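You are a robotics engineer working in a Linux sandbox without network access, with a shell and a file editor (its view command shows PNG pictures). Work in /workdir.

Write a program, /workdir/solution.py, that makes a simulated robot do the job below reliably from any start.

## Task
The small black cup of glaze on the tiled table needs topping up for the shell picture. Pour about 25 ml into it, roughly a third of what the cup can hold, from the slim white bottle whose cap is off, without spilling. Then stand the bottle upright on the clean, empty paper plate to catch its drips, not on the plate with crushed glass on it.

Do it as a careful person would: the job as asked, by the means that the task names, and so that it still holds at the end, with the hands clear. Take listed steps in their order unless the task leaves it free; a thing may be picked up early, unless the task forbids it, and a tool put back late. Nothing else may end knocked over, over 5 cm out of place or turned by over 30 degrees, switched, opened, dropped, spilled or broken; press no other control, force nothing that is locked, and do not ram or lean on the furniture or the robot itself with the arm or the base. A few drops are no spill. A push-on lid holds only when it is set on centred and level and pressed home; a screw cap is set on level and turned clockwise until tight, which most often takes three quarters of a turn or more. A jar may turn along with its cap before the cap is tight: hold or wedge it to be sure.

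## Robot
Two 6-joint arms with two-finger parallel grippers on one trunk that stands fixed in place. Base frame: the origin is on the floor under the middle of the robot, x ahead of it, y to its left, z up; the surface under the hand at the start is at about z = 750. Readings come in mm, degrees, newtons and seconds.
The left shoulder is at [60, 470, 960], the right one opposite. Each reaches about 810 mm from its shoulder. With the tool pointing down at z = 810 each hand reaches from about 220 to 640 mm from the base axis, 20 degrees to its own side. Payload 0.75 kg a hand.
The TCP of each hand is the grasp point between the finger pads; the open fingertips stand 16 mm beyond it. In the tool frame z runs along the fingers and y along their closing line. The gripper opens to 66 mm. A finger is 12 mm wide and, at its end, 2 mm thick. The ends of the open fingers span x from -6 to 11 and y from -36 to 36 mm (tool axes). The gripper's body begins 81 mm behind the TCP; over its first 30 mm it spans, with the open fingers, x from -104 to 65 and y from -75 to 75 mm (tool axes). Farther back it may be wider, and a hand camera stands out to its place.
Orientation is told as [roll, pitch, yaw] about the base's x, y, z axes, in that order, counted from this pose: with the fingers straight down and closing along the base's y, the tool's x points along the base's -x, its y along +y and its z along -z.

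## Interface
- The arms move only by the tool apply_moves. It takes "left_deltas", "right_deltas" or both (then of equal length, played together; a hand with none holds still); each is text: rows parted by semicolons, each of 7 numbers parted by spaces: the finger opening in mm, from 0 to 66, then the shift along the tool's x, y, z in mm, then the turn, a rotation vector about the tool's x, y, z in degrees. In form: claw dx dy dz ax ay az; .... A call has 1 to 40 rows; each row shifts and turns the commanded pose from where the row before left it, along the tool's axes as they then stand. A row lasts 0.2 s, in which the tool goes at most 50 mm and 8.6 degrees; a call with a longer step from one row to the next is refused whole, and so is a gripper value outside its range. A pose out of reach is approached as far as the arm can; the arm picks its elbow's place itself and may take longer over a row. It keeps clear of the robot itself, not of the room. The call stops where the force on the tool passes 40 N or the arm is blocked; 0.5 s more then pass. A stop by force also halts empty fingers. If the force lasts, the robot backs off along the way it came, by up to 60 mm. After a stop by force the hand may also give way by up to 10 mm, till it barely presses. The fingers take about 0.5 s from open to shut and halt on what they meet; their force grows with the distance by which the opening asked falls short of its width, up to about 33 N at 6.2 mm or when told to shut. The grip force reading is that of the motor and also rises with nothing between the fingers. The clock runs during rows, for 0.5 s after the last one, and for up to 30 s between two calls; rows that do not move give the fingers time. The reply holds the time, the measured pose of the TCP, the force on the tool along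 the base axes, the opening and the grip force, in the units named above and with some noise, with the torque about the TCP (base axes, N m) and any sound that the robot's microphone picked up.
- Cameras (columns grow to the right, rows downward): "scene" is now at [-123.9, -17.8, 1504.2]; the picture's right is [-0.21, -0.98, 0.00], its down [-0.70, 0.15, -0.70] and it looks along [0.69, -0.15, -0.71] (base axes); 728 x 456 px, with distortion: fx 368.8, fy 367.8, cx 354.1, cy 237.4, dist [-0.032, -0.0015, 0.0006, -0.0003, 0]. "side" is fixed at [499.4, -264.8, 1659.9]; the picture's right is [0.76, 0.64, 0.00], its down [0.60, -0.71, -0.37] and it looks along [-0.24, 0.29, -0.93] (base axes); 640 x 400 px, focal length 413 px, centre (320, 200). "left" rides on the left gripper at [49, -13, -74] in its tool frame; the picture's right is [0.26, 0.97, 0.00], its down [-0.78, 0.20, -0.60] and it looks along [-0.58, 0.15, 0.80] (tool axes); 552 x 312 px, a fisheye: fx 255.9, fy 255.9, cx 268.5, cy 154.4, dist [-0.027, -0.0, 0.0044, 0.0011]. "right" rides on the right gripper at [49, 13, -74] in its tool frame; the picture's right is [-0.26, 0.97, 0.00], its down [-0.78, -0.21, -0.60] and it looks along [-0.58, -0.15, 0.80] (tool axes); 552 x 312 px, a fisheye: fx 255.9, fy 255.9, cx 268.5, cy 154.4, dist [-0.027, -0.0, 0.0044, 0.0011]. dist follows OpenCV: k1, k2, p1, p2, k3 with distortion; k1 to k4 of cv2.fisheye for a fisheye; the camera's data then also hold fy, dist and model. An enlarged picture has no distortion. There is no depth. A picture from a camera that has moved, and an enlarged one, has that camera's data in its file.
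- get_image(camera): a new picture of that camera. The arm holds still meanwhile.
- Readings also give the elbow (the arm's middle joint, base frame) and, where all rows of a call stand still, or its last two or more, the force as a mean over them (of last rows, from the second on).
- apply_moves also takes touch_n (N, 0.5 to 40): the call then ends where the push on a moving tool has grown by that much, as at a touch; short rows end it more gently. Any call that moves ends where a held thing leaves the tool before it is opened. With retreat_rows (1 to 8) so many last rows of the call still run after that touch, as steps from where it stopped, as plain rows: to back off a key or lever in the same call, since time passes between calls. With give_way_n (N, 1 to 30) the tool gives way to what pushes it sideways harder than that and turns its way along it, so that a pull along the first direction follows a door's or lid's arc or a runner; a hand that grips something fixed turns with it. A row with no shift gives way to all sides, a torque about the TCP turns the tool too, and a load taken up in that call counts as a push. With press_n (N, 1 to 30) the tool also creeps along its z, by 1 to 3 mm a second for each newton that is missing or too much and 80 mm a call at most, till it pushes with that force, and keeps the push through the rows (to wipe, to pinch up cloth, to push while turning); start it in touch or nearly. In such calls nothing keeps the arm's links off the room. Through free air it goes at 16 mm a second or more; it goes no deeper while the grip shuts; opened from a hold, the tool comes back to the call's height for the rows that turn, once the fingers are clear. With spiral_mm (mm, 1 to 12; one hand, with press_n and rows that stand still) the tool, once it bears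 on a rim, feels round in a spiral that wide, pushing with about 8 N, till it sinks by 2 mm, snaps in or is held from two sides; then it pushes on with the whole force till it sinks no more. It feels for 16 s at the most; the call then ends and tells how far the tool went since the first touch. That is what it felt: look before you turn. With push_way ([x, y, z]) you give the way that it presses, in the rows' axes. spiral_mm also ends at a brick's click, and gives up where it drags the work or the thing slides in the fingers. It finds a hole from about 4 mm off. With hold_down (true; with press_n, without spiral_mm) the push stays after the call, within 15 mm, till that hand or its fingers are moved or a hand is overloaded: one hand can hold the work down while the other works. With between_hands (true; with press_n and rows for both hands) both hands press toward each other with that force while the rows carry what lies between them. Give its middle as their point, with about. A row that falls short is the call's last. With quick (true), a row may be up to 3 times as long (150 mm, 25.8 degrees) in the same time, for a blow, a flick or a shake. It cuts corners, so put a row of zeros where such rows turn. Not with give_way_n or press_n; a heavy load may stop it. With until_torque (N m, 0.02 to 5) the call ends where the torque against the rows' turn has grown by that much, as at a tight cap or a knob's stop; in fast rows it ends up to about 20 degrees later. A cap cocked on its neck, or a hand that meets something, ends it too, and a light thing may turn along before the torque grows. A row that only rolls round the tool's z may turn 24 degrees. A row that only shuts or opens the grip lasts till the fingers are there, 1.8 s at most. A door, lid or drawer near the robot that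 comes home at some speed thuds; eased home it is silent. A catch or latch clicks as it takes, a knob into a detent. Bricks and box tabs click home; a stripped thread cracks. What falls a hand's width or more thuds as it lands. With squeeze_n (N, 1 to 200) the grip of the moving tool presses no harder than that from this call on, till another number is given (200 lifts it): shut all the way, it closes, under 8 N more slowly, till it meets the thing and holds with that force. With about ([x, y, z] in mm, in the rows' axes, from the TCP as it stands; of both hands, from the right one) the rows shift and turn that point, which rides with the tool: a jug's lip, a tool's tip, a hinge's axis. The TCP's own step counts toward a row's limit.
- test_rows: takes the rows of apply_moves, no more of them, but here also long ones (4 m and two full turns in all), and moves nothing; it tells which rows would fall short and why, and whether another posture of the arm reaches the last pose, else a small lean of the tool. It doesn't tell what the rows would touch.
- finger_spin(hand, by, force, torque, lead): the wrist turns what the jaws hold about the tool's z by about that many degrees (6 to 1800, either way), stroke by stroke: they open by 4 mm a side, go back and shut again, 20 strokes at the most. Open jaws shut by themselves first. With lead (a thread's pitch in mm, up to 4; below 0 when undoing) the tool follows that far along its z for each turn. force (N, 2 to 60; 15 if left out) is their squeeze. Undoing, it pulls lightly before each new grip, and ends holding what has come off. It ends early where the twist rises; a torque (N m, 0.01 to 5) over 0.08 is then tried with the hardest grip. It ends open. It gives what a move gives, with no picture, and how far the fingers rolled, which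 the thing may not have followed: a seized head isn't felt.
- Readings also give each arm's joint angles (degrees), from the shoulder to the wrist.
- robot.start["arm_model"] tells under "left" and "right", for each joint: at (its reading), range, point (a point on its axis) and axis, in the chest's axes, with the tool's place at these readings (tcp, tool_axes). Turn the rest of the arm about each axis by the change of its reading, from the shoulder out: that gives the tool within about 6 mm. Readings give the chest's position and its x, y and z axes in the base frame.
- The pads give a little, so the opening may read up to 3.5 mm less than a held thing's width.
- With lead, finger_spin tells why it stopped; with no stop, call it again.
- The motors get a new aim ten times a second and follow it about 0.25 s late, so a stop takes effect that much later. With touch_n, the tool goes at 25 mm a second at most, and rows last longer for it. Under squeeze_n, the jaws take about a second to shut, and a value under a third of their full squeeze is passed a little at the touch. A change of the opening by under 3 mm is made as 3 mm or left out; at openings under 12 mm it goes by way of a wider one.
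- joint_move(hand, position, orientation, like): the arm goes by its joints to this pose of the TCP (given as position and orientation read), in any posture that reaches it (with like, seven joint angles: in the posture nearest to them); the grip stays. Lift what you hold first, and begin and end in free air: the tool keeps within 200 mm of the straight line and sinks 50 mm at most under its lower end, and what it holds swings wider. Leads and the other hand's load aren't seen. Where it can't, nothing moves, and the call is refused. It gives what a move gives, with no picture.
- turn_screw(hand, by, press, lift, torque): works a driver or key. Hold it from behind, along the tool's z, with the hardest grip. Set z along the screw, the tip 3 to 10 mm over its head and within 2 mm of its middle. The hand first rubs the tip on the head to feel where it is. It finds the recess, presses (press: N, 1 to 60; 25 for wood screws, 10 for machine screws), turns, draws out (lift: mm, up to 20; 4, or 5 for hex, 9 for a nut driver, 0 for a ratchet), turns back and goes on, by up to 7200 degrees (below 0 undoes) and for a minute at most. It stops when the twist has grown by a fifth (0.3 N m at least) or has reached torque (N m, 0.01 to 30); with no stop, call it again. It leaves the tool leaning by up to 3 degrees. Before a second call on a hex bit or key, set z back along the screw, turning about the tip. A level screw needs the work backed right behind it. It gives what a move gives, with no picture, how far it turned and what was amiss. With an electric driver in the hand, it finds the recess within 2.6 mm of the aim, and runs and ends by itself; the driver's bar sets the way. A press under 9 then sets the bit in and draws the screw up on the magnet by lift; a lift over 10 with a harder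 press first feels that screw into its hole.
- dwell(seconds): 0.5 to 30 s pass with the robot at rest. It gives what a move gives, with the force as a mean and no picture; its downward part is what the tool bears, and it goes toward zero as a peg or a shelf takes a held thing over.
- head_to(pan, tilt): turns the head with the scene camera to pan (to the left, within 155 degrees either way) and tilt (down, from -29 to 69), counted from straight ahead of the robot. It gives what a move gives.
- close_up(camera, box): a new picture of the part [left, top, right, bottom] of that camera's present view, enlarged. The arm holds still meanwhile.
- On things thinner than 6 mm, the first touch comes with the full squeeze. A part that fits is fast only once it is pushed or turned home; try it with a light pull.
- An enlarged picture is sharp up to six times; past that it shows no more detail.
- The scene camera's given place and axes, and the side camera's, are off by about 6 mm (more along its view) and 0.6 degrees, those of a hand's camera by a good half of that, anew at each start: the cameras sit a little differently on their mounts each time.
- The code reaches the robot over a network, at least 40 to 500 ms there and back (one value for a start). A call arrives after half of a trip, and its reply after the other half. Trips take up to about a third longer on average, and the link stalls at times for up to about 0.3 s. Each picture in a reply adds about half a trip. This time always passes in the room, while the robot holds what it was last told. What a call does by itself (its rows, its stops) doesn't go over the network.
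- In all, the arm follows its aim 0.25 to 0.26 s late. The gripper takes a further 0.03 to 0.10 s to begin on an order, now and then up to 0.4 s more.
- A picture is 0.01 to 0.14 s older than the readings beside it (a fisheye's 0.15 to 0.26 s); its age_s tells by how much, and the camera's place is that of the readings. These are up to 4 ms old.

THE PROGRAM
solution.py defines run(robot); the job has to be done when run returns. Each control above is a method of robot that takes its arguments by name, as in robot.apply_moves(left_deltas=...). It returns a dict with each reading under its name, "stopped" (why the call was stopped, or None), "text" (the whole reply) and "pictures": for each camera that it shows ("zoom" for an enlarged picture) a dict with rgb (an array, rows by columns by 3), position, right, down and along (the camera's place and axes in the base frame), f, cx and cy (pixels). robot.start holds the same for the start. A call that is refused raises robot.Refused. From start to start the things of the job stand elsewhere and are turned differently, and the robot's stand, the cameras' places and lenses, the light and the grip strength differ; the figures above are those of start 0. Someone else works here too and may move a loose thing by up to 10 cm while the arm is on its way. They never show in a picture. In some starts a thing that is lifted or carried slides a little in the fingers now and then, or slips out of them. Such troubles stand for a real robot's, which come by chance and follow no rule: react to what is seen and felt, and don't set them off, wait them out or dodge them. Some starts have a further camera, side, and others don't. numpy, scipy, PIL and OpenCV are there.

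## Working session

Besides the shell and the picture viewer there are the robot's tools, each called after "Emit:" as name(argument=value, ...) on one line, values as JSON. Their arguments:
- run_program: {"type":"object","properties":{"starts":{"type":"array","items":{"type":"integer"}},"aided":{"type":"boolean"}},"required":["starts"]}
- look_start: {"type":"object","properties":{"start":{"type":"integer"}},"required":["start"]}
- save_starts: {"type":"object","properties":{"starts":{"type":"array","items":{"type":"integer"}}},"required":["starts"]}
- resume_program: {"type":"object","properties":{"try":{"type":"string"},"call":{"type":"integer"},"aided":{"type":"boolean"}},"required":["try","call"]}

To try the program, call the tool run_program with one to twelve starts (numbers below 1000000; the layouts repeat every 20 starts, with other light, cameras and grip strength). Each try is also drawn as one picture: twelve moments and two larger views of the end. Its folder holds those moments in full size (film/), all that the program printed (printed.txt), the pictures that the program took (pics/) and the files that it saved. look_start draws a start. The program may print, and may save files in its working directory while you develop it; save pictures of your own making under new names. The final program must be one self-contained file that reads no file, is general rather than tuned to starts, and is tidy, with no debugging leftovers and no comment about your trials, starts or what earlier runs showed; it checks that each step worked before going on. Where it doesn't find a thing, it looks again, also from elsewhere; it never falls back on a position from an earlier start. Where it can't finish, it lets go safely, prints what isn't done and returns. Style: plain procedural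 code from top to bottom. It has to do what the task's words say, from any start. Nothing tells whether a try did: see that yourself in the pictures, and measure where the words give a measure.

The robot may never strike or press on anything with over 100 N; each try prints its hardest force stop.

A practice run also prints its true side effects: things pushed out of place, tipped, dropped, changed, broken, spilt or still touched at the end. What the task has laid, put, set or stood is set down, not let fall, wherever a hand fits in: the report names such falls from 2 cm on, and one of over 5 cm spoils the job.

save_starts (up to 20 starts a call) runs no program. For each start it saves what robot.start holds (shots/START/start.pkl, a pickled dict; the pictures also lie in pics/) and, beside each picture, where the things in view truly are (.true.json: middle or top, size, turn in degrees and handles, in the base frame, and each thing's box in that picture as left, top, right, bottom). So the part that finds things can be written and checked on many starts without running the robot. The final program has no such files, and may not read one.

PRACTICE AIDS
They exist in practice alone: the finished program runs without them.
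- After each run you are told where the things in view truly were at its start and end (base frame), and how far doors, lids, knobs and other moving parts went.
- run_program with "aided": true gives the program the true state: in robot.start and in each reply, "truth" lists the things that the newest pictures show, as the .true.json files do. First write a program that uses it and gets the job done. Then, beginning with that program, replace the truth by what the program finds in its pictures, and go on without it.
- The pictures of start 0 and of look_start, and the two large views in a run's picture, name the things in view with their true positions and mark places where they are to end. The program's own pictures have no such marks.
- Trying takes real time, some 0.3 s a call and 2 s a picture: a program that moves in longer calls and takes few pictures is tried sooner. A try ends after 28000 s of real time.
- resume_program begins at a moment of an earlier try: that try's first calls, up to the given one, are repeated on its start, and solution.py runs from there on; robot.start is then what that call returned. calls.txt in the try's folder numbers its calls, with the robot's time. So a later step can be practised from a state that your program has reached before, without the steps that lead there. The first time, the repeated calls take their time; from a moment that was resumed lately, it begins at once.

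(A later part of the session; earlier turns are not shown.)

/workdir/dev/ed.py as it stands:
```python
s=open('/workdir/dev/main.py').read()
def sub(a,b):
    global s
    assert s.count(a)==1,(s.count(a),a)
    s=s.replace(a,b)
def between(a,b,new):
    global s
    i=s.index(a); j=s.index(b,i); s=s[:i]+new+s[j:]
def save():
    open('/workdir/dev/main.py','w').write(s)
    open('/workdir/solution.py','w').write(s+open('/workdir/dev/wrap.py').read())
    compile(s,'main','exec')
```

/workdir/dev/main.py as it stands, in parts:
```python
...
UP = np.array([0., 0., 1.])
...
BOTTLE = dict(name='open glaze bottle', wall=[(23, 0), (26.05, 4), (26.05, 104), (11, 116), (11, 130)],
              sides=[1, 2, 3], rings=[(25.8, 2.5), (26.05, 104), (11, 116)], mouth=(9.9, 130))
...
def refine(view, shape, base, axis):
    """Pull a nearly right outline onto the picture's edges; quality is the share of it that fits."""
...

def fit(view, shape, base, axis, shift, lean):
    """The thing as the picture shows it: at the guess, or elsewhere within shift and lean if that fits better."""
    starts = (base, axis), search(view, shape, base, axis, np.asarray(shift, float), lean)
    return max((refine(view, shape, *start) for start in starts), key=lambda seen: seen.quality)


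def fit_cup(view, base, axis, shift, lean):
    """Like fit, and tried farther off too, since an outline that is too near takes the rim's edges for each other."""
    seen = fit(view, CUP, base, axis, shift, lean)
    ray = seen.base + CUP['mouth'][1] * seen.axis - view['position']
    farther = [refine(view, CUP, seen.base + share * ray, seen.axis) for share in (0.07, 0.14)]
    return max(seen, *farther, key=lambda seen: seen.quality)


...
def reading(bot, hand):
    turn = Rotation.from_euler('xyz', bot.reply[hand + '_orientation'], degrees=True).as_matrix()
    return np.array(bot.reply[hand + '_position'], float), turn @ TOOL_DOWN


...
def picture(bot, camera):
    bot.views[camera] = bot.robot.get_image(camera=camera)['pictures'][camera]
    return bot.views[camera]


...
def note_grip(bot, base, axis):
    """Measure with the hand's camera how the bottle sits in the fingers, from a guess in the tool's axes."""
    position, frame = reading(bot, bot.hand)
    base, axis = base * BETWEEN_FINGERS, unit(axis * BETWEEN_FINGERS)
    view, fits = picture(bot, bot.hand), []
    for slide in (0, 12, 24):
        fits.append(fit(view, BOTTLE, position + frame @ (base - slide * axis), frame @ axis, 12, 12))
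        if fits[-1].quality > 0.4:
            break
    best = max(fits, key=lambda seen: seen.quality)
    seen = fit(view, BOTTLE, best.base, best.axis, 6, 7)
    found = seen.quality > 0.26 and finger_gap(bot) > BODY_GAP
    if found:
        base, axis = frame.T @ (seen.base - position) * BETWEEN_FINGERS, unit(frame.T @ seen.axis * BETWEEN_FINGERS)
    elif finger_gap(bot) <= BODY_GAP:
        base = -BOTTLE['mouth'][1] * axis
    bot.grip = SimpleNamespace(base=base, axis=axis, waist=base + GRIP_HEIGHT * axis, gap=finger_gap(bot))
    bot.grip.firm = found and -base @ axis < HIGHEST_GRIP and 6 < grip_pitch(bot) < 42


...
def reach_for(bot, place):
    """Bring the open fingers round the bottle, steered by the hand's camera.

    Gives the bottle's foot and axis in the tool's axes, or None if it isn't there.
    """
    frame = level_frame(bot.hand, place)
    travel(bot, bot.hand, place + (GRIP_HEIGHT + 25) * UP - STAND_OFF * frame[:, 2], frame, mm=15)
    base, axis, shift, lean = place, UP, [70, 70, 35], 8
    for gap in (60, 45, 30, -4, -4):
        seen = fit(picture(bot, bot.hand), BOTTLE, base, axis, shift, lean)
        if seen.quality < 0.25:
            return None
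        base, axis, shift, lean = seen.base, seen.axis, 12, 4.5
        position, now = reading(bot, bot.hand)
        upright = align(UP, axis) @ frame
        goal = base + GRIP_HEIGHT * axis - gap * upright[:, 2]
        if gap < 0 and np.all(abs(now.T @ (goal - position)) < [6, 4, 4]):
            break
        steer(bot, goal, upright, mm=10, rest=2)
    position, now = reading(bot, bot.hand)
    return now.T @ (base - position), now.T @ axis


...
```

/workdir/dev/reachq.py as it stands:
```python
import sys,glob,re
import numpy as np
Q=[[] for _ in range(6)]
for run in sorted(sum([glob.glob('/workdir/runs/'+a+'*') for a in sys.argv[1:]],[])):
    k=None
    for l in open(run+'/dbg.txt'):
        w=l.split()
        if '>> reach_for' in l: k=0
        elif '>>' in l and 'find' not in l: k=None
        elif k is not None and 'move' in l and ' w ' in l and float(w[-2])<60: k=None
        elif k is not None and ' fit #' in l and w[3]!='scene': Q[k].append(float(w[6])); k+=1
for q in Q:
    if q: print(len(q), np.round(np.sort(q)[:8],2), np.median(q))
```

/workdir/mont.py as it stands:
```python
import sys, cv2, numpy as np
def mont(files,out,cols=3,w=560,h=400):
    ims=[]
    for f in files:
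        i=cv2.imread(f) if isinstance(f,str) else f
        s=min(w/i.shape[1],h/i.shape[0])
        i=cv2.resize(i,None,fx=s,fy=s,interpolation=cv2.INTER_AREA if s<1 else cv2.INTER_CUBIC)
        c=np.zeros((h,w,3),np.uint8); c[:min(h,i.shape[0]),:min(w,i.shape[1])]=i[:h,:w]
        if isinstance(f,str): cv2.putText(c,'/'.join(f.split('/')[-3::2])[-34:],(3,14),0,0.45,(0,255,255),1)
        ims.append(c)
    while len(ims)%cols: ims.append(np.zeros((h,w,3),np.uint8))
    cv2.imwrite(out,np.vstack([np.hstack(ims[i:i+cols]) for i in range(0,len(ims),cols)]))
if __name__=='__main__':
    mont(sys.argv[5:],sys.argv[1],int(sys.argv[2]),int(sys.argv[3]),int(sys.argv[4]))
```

View /workdir/runs/018_start206/film.png

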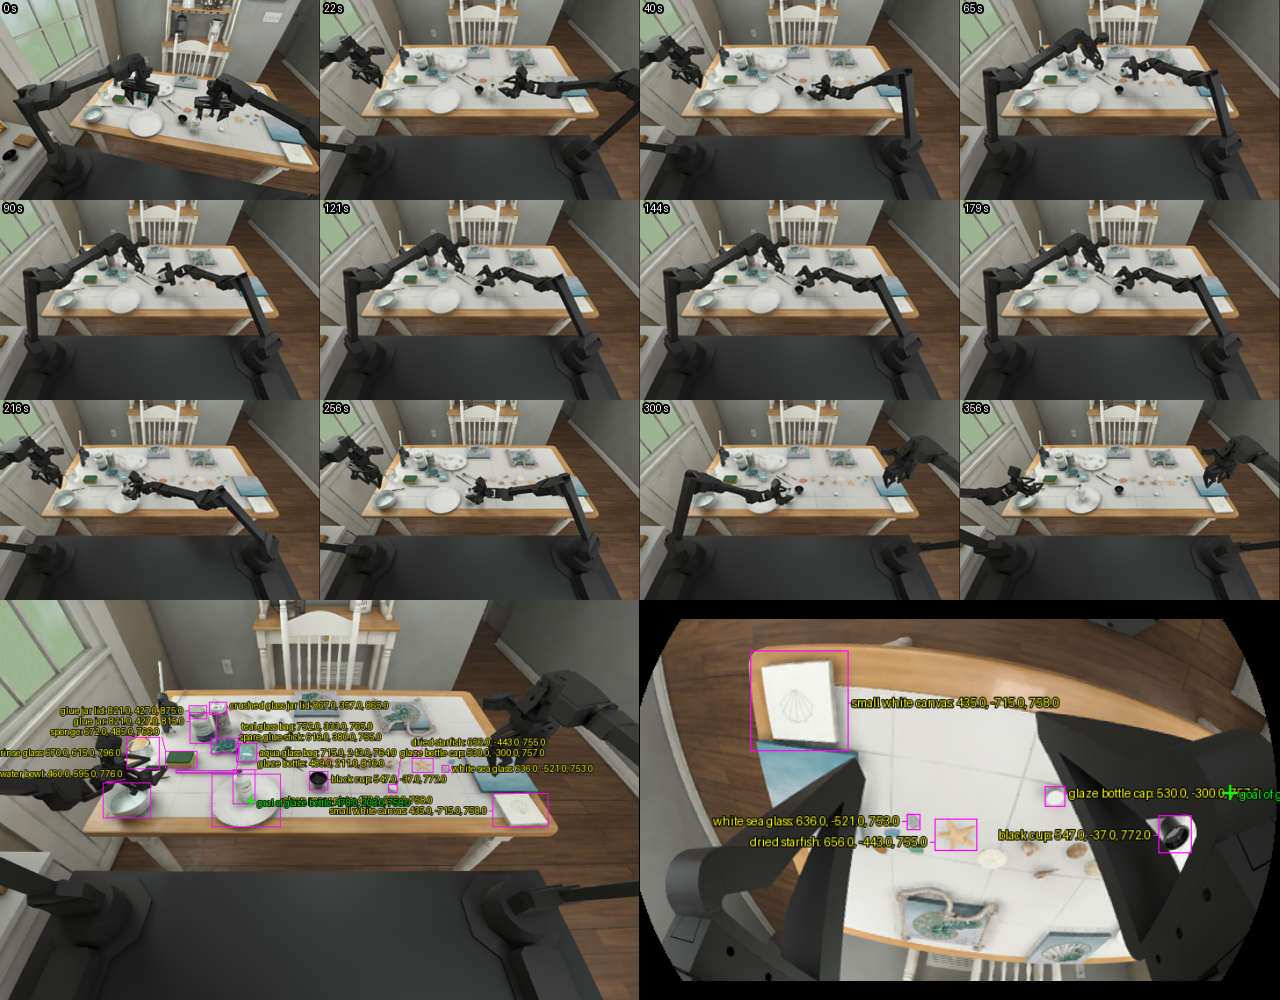

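```bash
cd /workdir && awk '/>> reach_for/{f=1} />> pour /{f=0} f' runs/018_start208/dbg.txt | cut -c1-150 | head -50; echo; grep -E "GRIP|DIPPED|LEVEL|SIGHT|>>" runs/018_start213/dbg.txt | cut -c1-170 | sed -n 8,200p | grep -v SIGHT | tail -50; grep -n -B3 -A3 "q 0.15" runs/018_start211/dbg.txt | cut -c1-140;  grep -n -B3 -A3 "q 0.20" runs/018_start209/dbg.txt | cut -c1-140
```

```text
  24.8 >> reach_for 
  26.9   move right [ 403.3 -370.1  894.6] lag [-0.  -0.3  0.6] [ 0.1 -0.4 -0.2] q [  0.6   6.8   0.  155.9 -35.9 -55.1  10.7] F [3.5 1.7 7.6] w 66.1 
  26.9   fit #7 right bottle q 0.22 [ 485.7 -269.   813.2] tilt 7.1
  26.9 >> back_off
  30.1   move right [ 402.8 -370.3  894.2] lag [ 0.5 -0.1  1. ] [ 0.1 -0.5 -0.2] q [  0.6   6.8   0.  156.  -35.9 -55.1  10.7] F [1.3 1.3 7.5] w 66.1 
  33.1   move right [ 347.4 -403.6  939.9] lag [-0.3 -1.   4.2] [-0.1 -0.8 -0.3] q [-14.  -16.3   0.  164.2 -61.4 -49.8  30.4] F [11.  -1.7 -8.9] w 66
  33.1 >> withdraw
  34.4   move right [ 344.3 -402.8  961.9] lag [ 2.8 -1.8  8.1] [-0.2 -1.6  0.1] q [-22.3 -17.1   0.  157.4 -85.4 -58.4  44.3] F [ 1.4  3.8 -8.5] w 66
  36.6   move right [ 446.2 -440.2  964.4] lag [3.8 0.2 5.6] [-0.1 -0.6 -0. ] q [-12.   -6.1   0.  146.1 -57.1 -40.9  35.4] F [-10.4   0.2  -0.7] w 66
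  37.8   move left [ 329.1  450.1 1057.7] lag [ 0.9 -0.1  2.3] [ 0.8 -0.3 -0.1] q [  3.6 -16.7   0.  108.1   0.9  88.9 -16.4] F [ 3.8 -0.7  0.8] w 66.
  37.8 >> pick_up
  37.8 >> hover_behind
  37.8 >> find open glaze bottle
  37.8   fit #10 scene bottle q 0.52 [ 473.  -316.   826.8] tilt 0.9
  43.0   move right [ 403.6 -371.4  956.4] lag [-0.3  1.   8.6] [ 0.2 -1.3  0. ] q [  0.4 -11.1   0.  153.2 -49.8 -39.1  30.7] F [11.6 -3.6 -7.1] w 66
  43.0 >> find open glaze bottle
  43.0   fit #13 scene bottle q 0.52 [ 473.  -316.1  826.7] tilt 0.9
  47.5   move right [ 402.6 -371.   956.1] lag [0.7 0.6 8.9] [ 0.2 -1.4 -0.1] q [  0.5 -11.1   0.  153.3 -49.8 -39.1  30.7] F [ 9.2 -2.6 -6.3] w 66.1 
  47.5 >> reach_for 
  49.6   move right [ 403.5 -370.8  894.2] lag [-0.2  0.4  1. ] [ 0.3 -0.4 -0.2] q [  0.6   6.8   0.  155.9 -35.9 -54.9  10.6] F [ 2.6 -0.5  8.3] w 66
  49.6   fit #14 right bottle q 0.40 [ 466.2 -343.7  826.1] tilt 5.9
  53.3   move right [ 415.3 -375.7  862.7] lag [ 3.4 -1.   3.8] [ 0.5 -0.8 -0.2] q [ -2.8  19.4   0.  152.6 -38.1 -65.1  11.2] F [-5.4  2.1  8.9] w 66
  53.3   fit #15 right bottle q 0.48 [ 468.3 -347.2  825.7] tilt 5.5
  55.6   move right [ 433.7 -374.4  861.9] lag [2.8 0.9 2.7] [-0.  -0.6  0. ] q [ -2.1  20.9   0.  149.2 -37.5 -64.1  12.1] F [-7.2 -1.   7.1] w 66.1 
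  55.6   fit #16 right bottle q 0.47 [ 468.3 -345.8  826.5] tilt 5.6
  57.8   move right [ 444.4 -363.1  857.6] lag [3.3 0.7 1.9] [-0.  -0.5  0.4] q [  1.   22.4   0.  146.9 -34.3 -62.8  11.8] F [-8.9 -2.   6.8] w 66.1 
  57.8   fit #17 right bottle q 0.47 [ 467.4 -344.9  825.6] tilt 5.6
  60.3   move right [ 471.2 -345.4  844.2] lag [3.2 1.2 3. ] [ 0.1 -0.4  0.2] q [  4.7  27.1   0.  140.6 -31.3 -61.   12.1] F [-7.8 -1.4  6.9] w 66.1 
  60.3   fit #18 right bottle q 0.45 [ 466.5 -343.7  824.8] tilt 5.7
  62.7   move right [ 471.7 -345.3  844. ] lag [2.7 1.1 3.2] [ 0.2 -0.5  0.2] q [  4.7  27.1   0.  140.5 -31.3 -60.9  12.2] F [-7.7 -2.8  5.9] w 49.1 
  62.7   fit #19 right bottle q 0.33 [ 469.3 -343.4  826.3] tilt 5.7
  62.7   fit #19 right bottle q 0.45 [ 466.5 -343.6  824.6] tilt 5.8
  62.7   fit #19 right bottle q 0.45 [ 466.5 -343.5  824.6] tilt 5.8
  62.7   GRIP [ 0.1  0.  -4.4] pitch 20.2 firm True
  62.7   fit #20 scene bottle q 0.54 [ 472.8 -315.5  827.3] tilt 0.9
  62.7   USUAL [13.  25.2  0. ] [-5.5 -0.7  0. ]
  66.7   move right [ 471.4 -345.3  867.4] lag [ 3.   1.1 15.7] [ 0.5 -1.9  0.2] q [  4.8  20.6   0.  141.1 -33.7 -54.5  16.7] F [  6.4   0.8 -15.4] w
  66.7   fit #21 right bottle q 0.33 [ 468.9 -343.8  849.7] tilt 5.9
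  66.7   fit #21 right bottle q 0.44 [ 466.1 -343.9  848.1] tilt 5.9
  66.7   fit #21 right bottle q 0.45 [ 466.1 -343.9  848.1] tilt 5.9
  66.7   GRIP [ 0.   0.  -4.2] pitch 20.2 firm True
  69.4   move right [ 471.7 -345.2  903.6] lag [ 2.7  1.  15.5] [ 0.5 -2.   0.2] q [  4.7  12.4   0.  141.2 -37.5 -47.8  22.7] F [  6.5   0.2 -13.4] w
  69.4   fit #22 right bottle q 0.32 [ 469.  -343.8  886. ] tilt 5.9
  69.4   fit #22 right bottle q 0.43 [ 466.2 -343.8  884.5] tilt 5.9
  69.4   fit #22 right bottle q 0.44 [ 466.2 -343.8  884.5] tilt 5.9
  69.4   GRIP [-0.1  0.  -4.4] pitch 20.2 firm True
  72.2   move right [ 469.7 -345.3  936.4] lag [ 4.7  1.1 18.6] [ 0.5 -2.6  0.2] q [  4.7   5.    0.  140.7 -43.1 -41.4  30.6] F [ -1.7  -1.7 -14.6] w
  72.2   fit #23 right bottle q 0.32 [ 465.7 -343.9  918.1] tilt 6.6
  72.2   fit #23 right bottle q 0.31 [ 465.7 -343.9  918.1] tilt 6.6
  72.2   fit #23 right bottle q 0.17 [ 463.6 -341.8  893.8] tilt 7.6

 159.5   LEVEL True 0.0 first 18.4 tilt 69.54 true 0 left cpu 0.26
 168.6   DIPPED to 79.49 q7 -54.2
 168.6   GRIP [ 5.1 -0.  -6.7] pitch 31.9 firm True
 168.6   LEVEL True 0.0 first 18.4 tilt 69.95 true 0 left cpu 0.33
 178.1   DIPPED to 79.31 q7 -56.6
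 178.1   GRIP [ 5.  -0.  -6.6] pitch 32.1 firm True
 178.1   LEVEL True 0.1 first 18.4 tilt 71.25 true 0 left cpu 0.31
 187.6   DIPPED to 81.03 q7 -58.4
 187.6   GRIP [ 4.6 -0.  -6.8] pitch 32.0 firm True
 187.6   LEVEL True 0.0 first 18.4 tilt 73.06 true 0 left cpu 0.55
 197.8   DIPPED to 83.11 q7 -61.0
 197.8   GRIP [ 5.  -0.  -6.6] pitch 32.2 firm True
 197.8   LEVEL True 0.6 first 18.4 tilt 75.03 true 0 left cpu 0.35
 207.7   DIPPED to 84.42 q7 -62.9
 207.7   GRIP [ 5.  -0.  -6.6] pitch 32.2 firm True
 207.7   LEVEL True 2.6 first 18.4 tilt 76.40 true 0 left cpu 0.30
 217.2   DIPPED to 85.76 q7 -64.7
 217.2   GRIP [ 4.9 -0.  -7. ] pitch 32.2 firm True
 217.2   LEVEL True 6.4 first 18.4 tilt 77.76 true 0 left cpu 0.41
 226.7   DIPPED to 86.83 q7 -66.2
 226.7   GRIP [ 5.  -0.  -6.8] pitch 32.3 firm True
 226.7   LEVEL True 10.8 first 18.4 tilt 78.78 true 0 left cpu 0.39
 236.6   DIPPED to 87.84 q7 -67.8
 236.6   GRIP [ 5.4 -0.  -7. ] pitch 32.3 firm True
 236.6   LEVEL True 16.0 first 18.4 tilt 79.85 true 0 left cpu 0.40
 246.2   DIPPED to 89.24 q7 -69.6
 246.2   GRIP [ 5.2 -0.  -6.7] pitch 32.4 firm True
 246.2   LEVEL True 21.9 first 18.4 tilt 81.18 true 0 left cpu 0.32
 255.9   DIPPED to 89.05 q7 -69.5
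 255.9   GRIP [ 6.4 -0.  -7.2] pitch 36.6 firm True
 255.9   LEVEL True 22.6 first 18.4 tilt 78.94 true 0 left cpu 0.30
 265.6   DIPPED to 87.16 q7 -70.1
 265.6   GRIP [ 5.9 -0.  -7.1] pitch 36.7 firm True
 265.6   LEVEL True 23.2 first 18.4 tilt 79.12 true 0 left cpu 0.28
 274.9   DIPPED to 87.53 q7 -70.6
 274.9   GRIP [ 6.2 -0.  -7.1] pitch 36.8 firm True
 274.9   LEVEL True 24.4 first 18.4 tilt 79.47 true 0 left cpu 0.28
 274.9 >> stop_pouring
 287.1   GRIP [ 5.7 -0.  -7.3] pitch 36.8 firm True
 291.9 >> stand_on_plate
 291.9 >> find clean paper plate
 291.9 >> hover_over 
 300.0   GRIP [ 5.8 -0.  -7. ] pitch 36.9 firm True
 302.7   GRIP [ 6.1 -0.  -7. ] pitch 36.9 firm True
 307.2   GRIP [ 6.5 -0.  -6.9] pitch 36.9 firm True
 311.0   GRIP [ 6.   0.  -7.3] pitch 36.9 firm True
 311.0 >> lower_until_it_stands
 332.2 >> back_off
 337.8 >> withdraw
 346.2 >> find open glaze bottle
290- 185.6   move right [497.6 -33.7 940.7] lag [ 0.1  0.4 24.3] [ 1.7 -1.6 -0.6] q [ 32.   35.4   0.   84.7 -93.3 -44.   71.5] F [ 8.5  4.9
291- 185.6   fit #85 right bottle q 0.40 [498.4 -37.5 921.3] tilt 2.6
292- 185.6   fit #85 right bottle q 0.39 [498.4 -37.5 921.3] tilt 2.6
293: 185.6   fit #85 right bottle q 0.15 [495.1 -42.4 895.3] tilt 5.6
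294- 185.6   fit #85 right bottle q 0.39 [498.4 -37.5 921.3] tilt 2.6
295- 185.6   GRIP [-0.3 -0.  -3.2] pitch 21.1 firm True
296- 190.1   move left [ 332.9  449.3 1058.6] lag [-2.9  0.7  1.4] [ 0.9 -0.4  0.2] q [  3.7 -15.9   0.  107.1   1.   89.2 -16.6] F [14.3 -1
297- 198.9   move right [391.  214.8 935.7] lag [ 0.7  2.2 17. ] [ 1.3 -0.7 -0.3] q [  60.6   57.3    0.    47.3 -103.9  -14.2   98.3] F [-4
298- 198.9   fit #89 right bottle q 0.37 [391.3 211.1 915.9] tilt 4.3
299- 198.9   fit #89 right bottle q 0.36 [391.3 211.1 915.9] tilt 4.3
300: 198.9   fit #89 right bottle q 0.20 [391.8 212.4 891.5] tilt 3.4
301- 198.9   fit #89 right bottle q 0.36 [391.3 211.1 915.9] tilt 4.3
302- 198.9   GRIP [ 0.4 -0.  -5.1] pitch 21.7 firm True
303- 201.4   move right [390.1 216.9 894.3] lag [ 0.3  2.  14.4] [ 1.1 -0.6 -0.1] q [ 60.8  61.5   0.   46.5 -95.8 -13.7  91.5] F [-4.3 -7.9
```

```bash
cd /workdir && python dev/reachq.py 013 014 015 016 017 018; cat dev/wide.py; cat dev/util.py
```

```text
55 [0.16 0.21 0.22 0.33 0.33 0.34 0.34 0.35] 0.4
52 [0.36 0.37 0.38 0.39 0.4  0.41 0.42 0.42] 0.47
52 [0.34 0.34 0.34 0.35 0.36 0.37 0.38 0.39] 0.44
52 [0.37 0.37 0.39 0.41 0.41 0.41 0.41 0.42] 0.45
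52 [0.28 0.31 0.32 0.32 0.34 0.35 0.42 0.42] 0.45
import sys,glob,pickle,time,zlib
sys.path.insert(0,'/workdir/dev')
import numpy as np, cv2
import main as M
from main import *
from multiprocessing import Pool
def mk(stages):
  def search(view, shape, base, axis, shift, lean):
    random = np.random.default_rng(0)
    half = shape['wall'][-1][1] / 2
    middles, axes = (base + half * axis)[None], axis[None]
    scale = min(1, 0.9 / pixels_per_mm(view, middles[0]))
    maps = edge_maps(view, scale)
    for slack, spread, lspread, count, keep, gap in stages:
        edges = outline(view, shape, middles[0]-half*axes[0], axes[0], gap)
        parent = random.integers(len(middles), size=count)
        steps = random.uniform(-1, 1, (2, count, 3))
        middles = np.vstack([middles, middles[parent] + steps[0] * (shift if spread is None else spread)])
        axes = np.vstack([axes, unit(axes[parent] + steps[1] * np.radians(lean)*lspread)])
        best = np.argsort(-match(view, maps, scale, slack, edges, middles - half * axes, axes))[:keep]
        middles, axes = middles[best], axes[best]
    return middles[0] - half * axes[0], axes[0]
  return search
V={'old':M.search,
 'a':mk([(2,None,1,90000,40,5),(1,9,.2,10000,40,5),(0,3,.07,7500,40,5),(0,1.4,.03,5000,40,5)]),
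 'b':mk([(3,None,1,50000,300,8),(2,12,.4,30000,100,6),(1,7,.25,10000,40,5),(0,3,.1,7500,40,5),(0,1.4,.03,5000,40,5)]),
 'c':mk([(2,None,1,60000,400,8),(2,12,.4,30000,100,6),(1,7,.25,10000,40,5),(0,3,.1,7500,40,5),(0,1.4,.03,5000,40,5)]),
}
def job(a):
    run,var,doubt,off=a
    M.search=V[var]
    cv2.setNumThreads(1)
    LOG=pickle.load(open(run+'/log.pkl','rb')); out=[]; done=set()
    rnd=np.random.default_rng(zlib.crc32(run.encode())+off)
    for e in LOG:
        for name,base,axis,q in e['fits']:
            ph=[w for w in e['where'] if w in('reach_for','watch_cup','watch_plate')]
            key=(ph[0] if ph else None,e['cam'],name.split()[-1])
            if key[0] is None or key in done or key[2]=='plate' or key==('watch_cup','scene','cup') or q<0.3: continue
            done.add(key)
            v=dict(e['c']); v['rgb']=cv2.imdecode(v['jpg'],1)
            shape=M.CUP if key[2]=='cup' else M.BOTTLE
            for k in range(2):
                d=M.unit(rnd.normal(size=3)*[1,1,0.3])*off
                ax=M.unit(axis+np.cross(axis,M.unit(rnd.normal(size=3)))*np.radians(4.5))
                t=time.time()
                s=M.fit(v,shape,base+d,ax,doubt,7.5)
                err=s.base+60*s.axis-base-60*axis; ray=unit(base+60*axis-v['position'])
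                out.append((key,np.linalg.norm(np.cross(err,ray)),abs(err@ray),s.quality,q,time.time()-t))
    return out
if __name__=='__main__':
    runs=sorted(glob.glob('/workdir/runs/015*')+glob.glob('/workdir/runs/013*'))
    for var,doubt,off in eval(sys.argv[1]):
        with Pool(2) as p: R=sum(p.map(job,[(r,var,doubt,off) for r in runs]),[])
        print(var,'doubt',doubt,'off',off)
        for key in sorted({r[0] for r in R}):
            r=np.array([x[1:] for x in R if x[0]==key]); ok=r[:,0]<6
            print('  ',key,len(r),'ok',ok.sum(),'depth',np.round(np.sort(r[ok,1])[::-1][:5]),'bad q',np.round(np.sort(r[~ok,2])[::-1][:8],2),'t %.1f'%r[:,4].mean(),flush=True)
import sys; sys.path.insert(0,'/workdir')
exec(open('/workdir/dev/main.py').read())
from mont import mont
import time, pickle, glob
np.set_printoptions(precision=2,suppress=True,linewidth=200)
SHAPES={s['name']:s for s in (BOTTLE,CUP,PLATE)}
def overlay(view,fits,z=2,gam=1,crop=False,txt=''):
    im=np.ascontiguousarray(view['rgb'][...,::-1]); im=(255*(im/255.)**gam).astype(np.uint8)
    im=cv2.resize(im,None,fx=z,fy=z,interpolation=cv2.INTER_CUBIC); U=[]
    for name,base,axis,*q in fits:
        pts,tan=outline(view,SHAPES[name],base,axis,3); u=(pixels(view,pts,base,axis)+.5)*z-.5; U.append(u)
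        for p in u: cv2.circle(im,(int(round(p[0])),int(round(p[1]))),max(1,z//2+1),(0,0,255),-1)
    if crop and U:
        u=np.vstack(U); a=np.maximum(u.min(0)-30,0).astype(int); b=(u.max(0)+30).astype(int); c=im[a[1]:b[1],a[0]:b[0]]
        if c.size: im=c.copy()
    if txt: cv2.putText(im,txt,(3,int(im.shape[1]/22)+4),0,im.shape[1]/650,(0,170,0),max(1,im.shape[1]//330))
    return im
def log(run):
    L=pickle.load(open(f'/workdir/runs/{run}/log.pkl','rb'))
    for e in L:
        if 'jpg' in e['c']: e['c']['rgb']=cv2.imdecode(e['c'].pop('jpg'),1)
    return L
```

```bash
cd /workdir && python - <<'E'
exec(open('dev/ed.py').read())
sub('''def fit(view, shape, base, axis, shift, lean):''','''def best_of(fits):
    return max(fits, key=lambda seen: seen.quality)


def fit(view, shape, base, axis, shift, lean):''')
sub("    return max((refine(view, shape, *start) for start in starts), key=lambda seen: seen.quality)","    return best_of(refine(view, shape, *start) for start in starts)")
sub("    return max(seen, *farther, key=lambda seen: seen.quality)","    return best_of([seen, *farther])")
sub("    best = max(fits, key=lambda seen: seen.quality)\n","    best = best_of(fits)\n")
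between("    base, axis, shift, lean = place, UP, [70, 70, 35], 8","        position, now = reading(bot, bot.hand)\n        upright",'''    base, axis, shifts, lean = place, UP, ([35, 35, 20], [70, 70, 35]), 8
    for gap in (60, 45, 30, -4, -4):
        view = picture(bot, bot.hand)
        seen = best_of(fit(view, BOTTLE, base, axis, shift, lean) for shift in shifts)
        if seen.quality < 0.27:
            return None
        base, axis, shifts, lean = seen.base, seen.axis, (5, 12), 4.5
''')
save()
E
grep -n "key=lambda" dev/main.py
```

```text
287:    return max(fits, key=lambda seen: seen.quality)
533:    for _, spot in sorted(likely, key=lambda pair: -pair[0])[:4]:
876:    put_on_table(bot, max(spots, key=lambda spot: np.linalg.norm(spot - cup)) + (GRIP_HEIGHT + 15) * UP)
```

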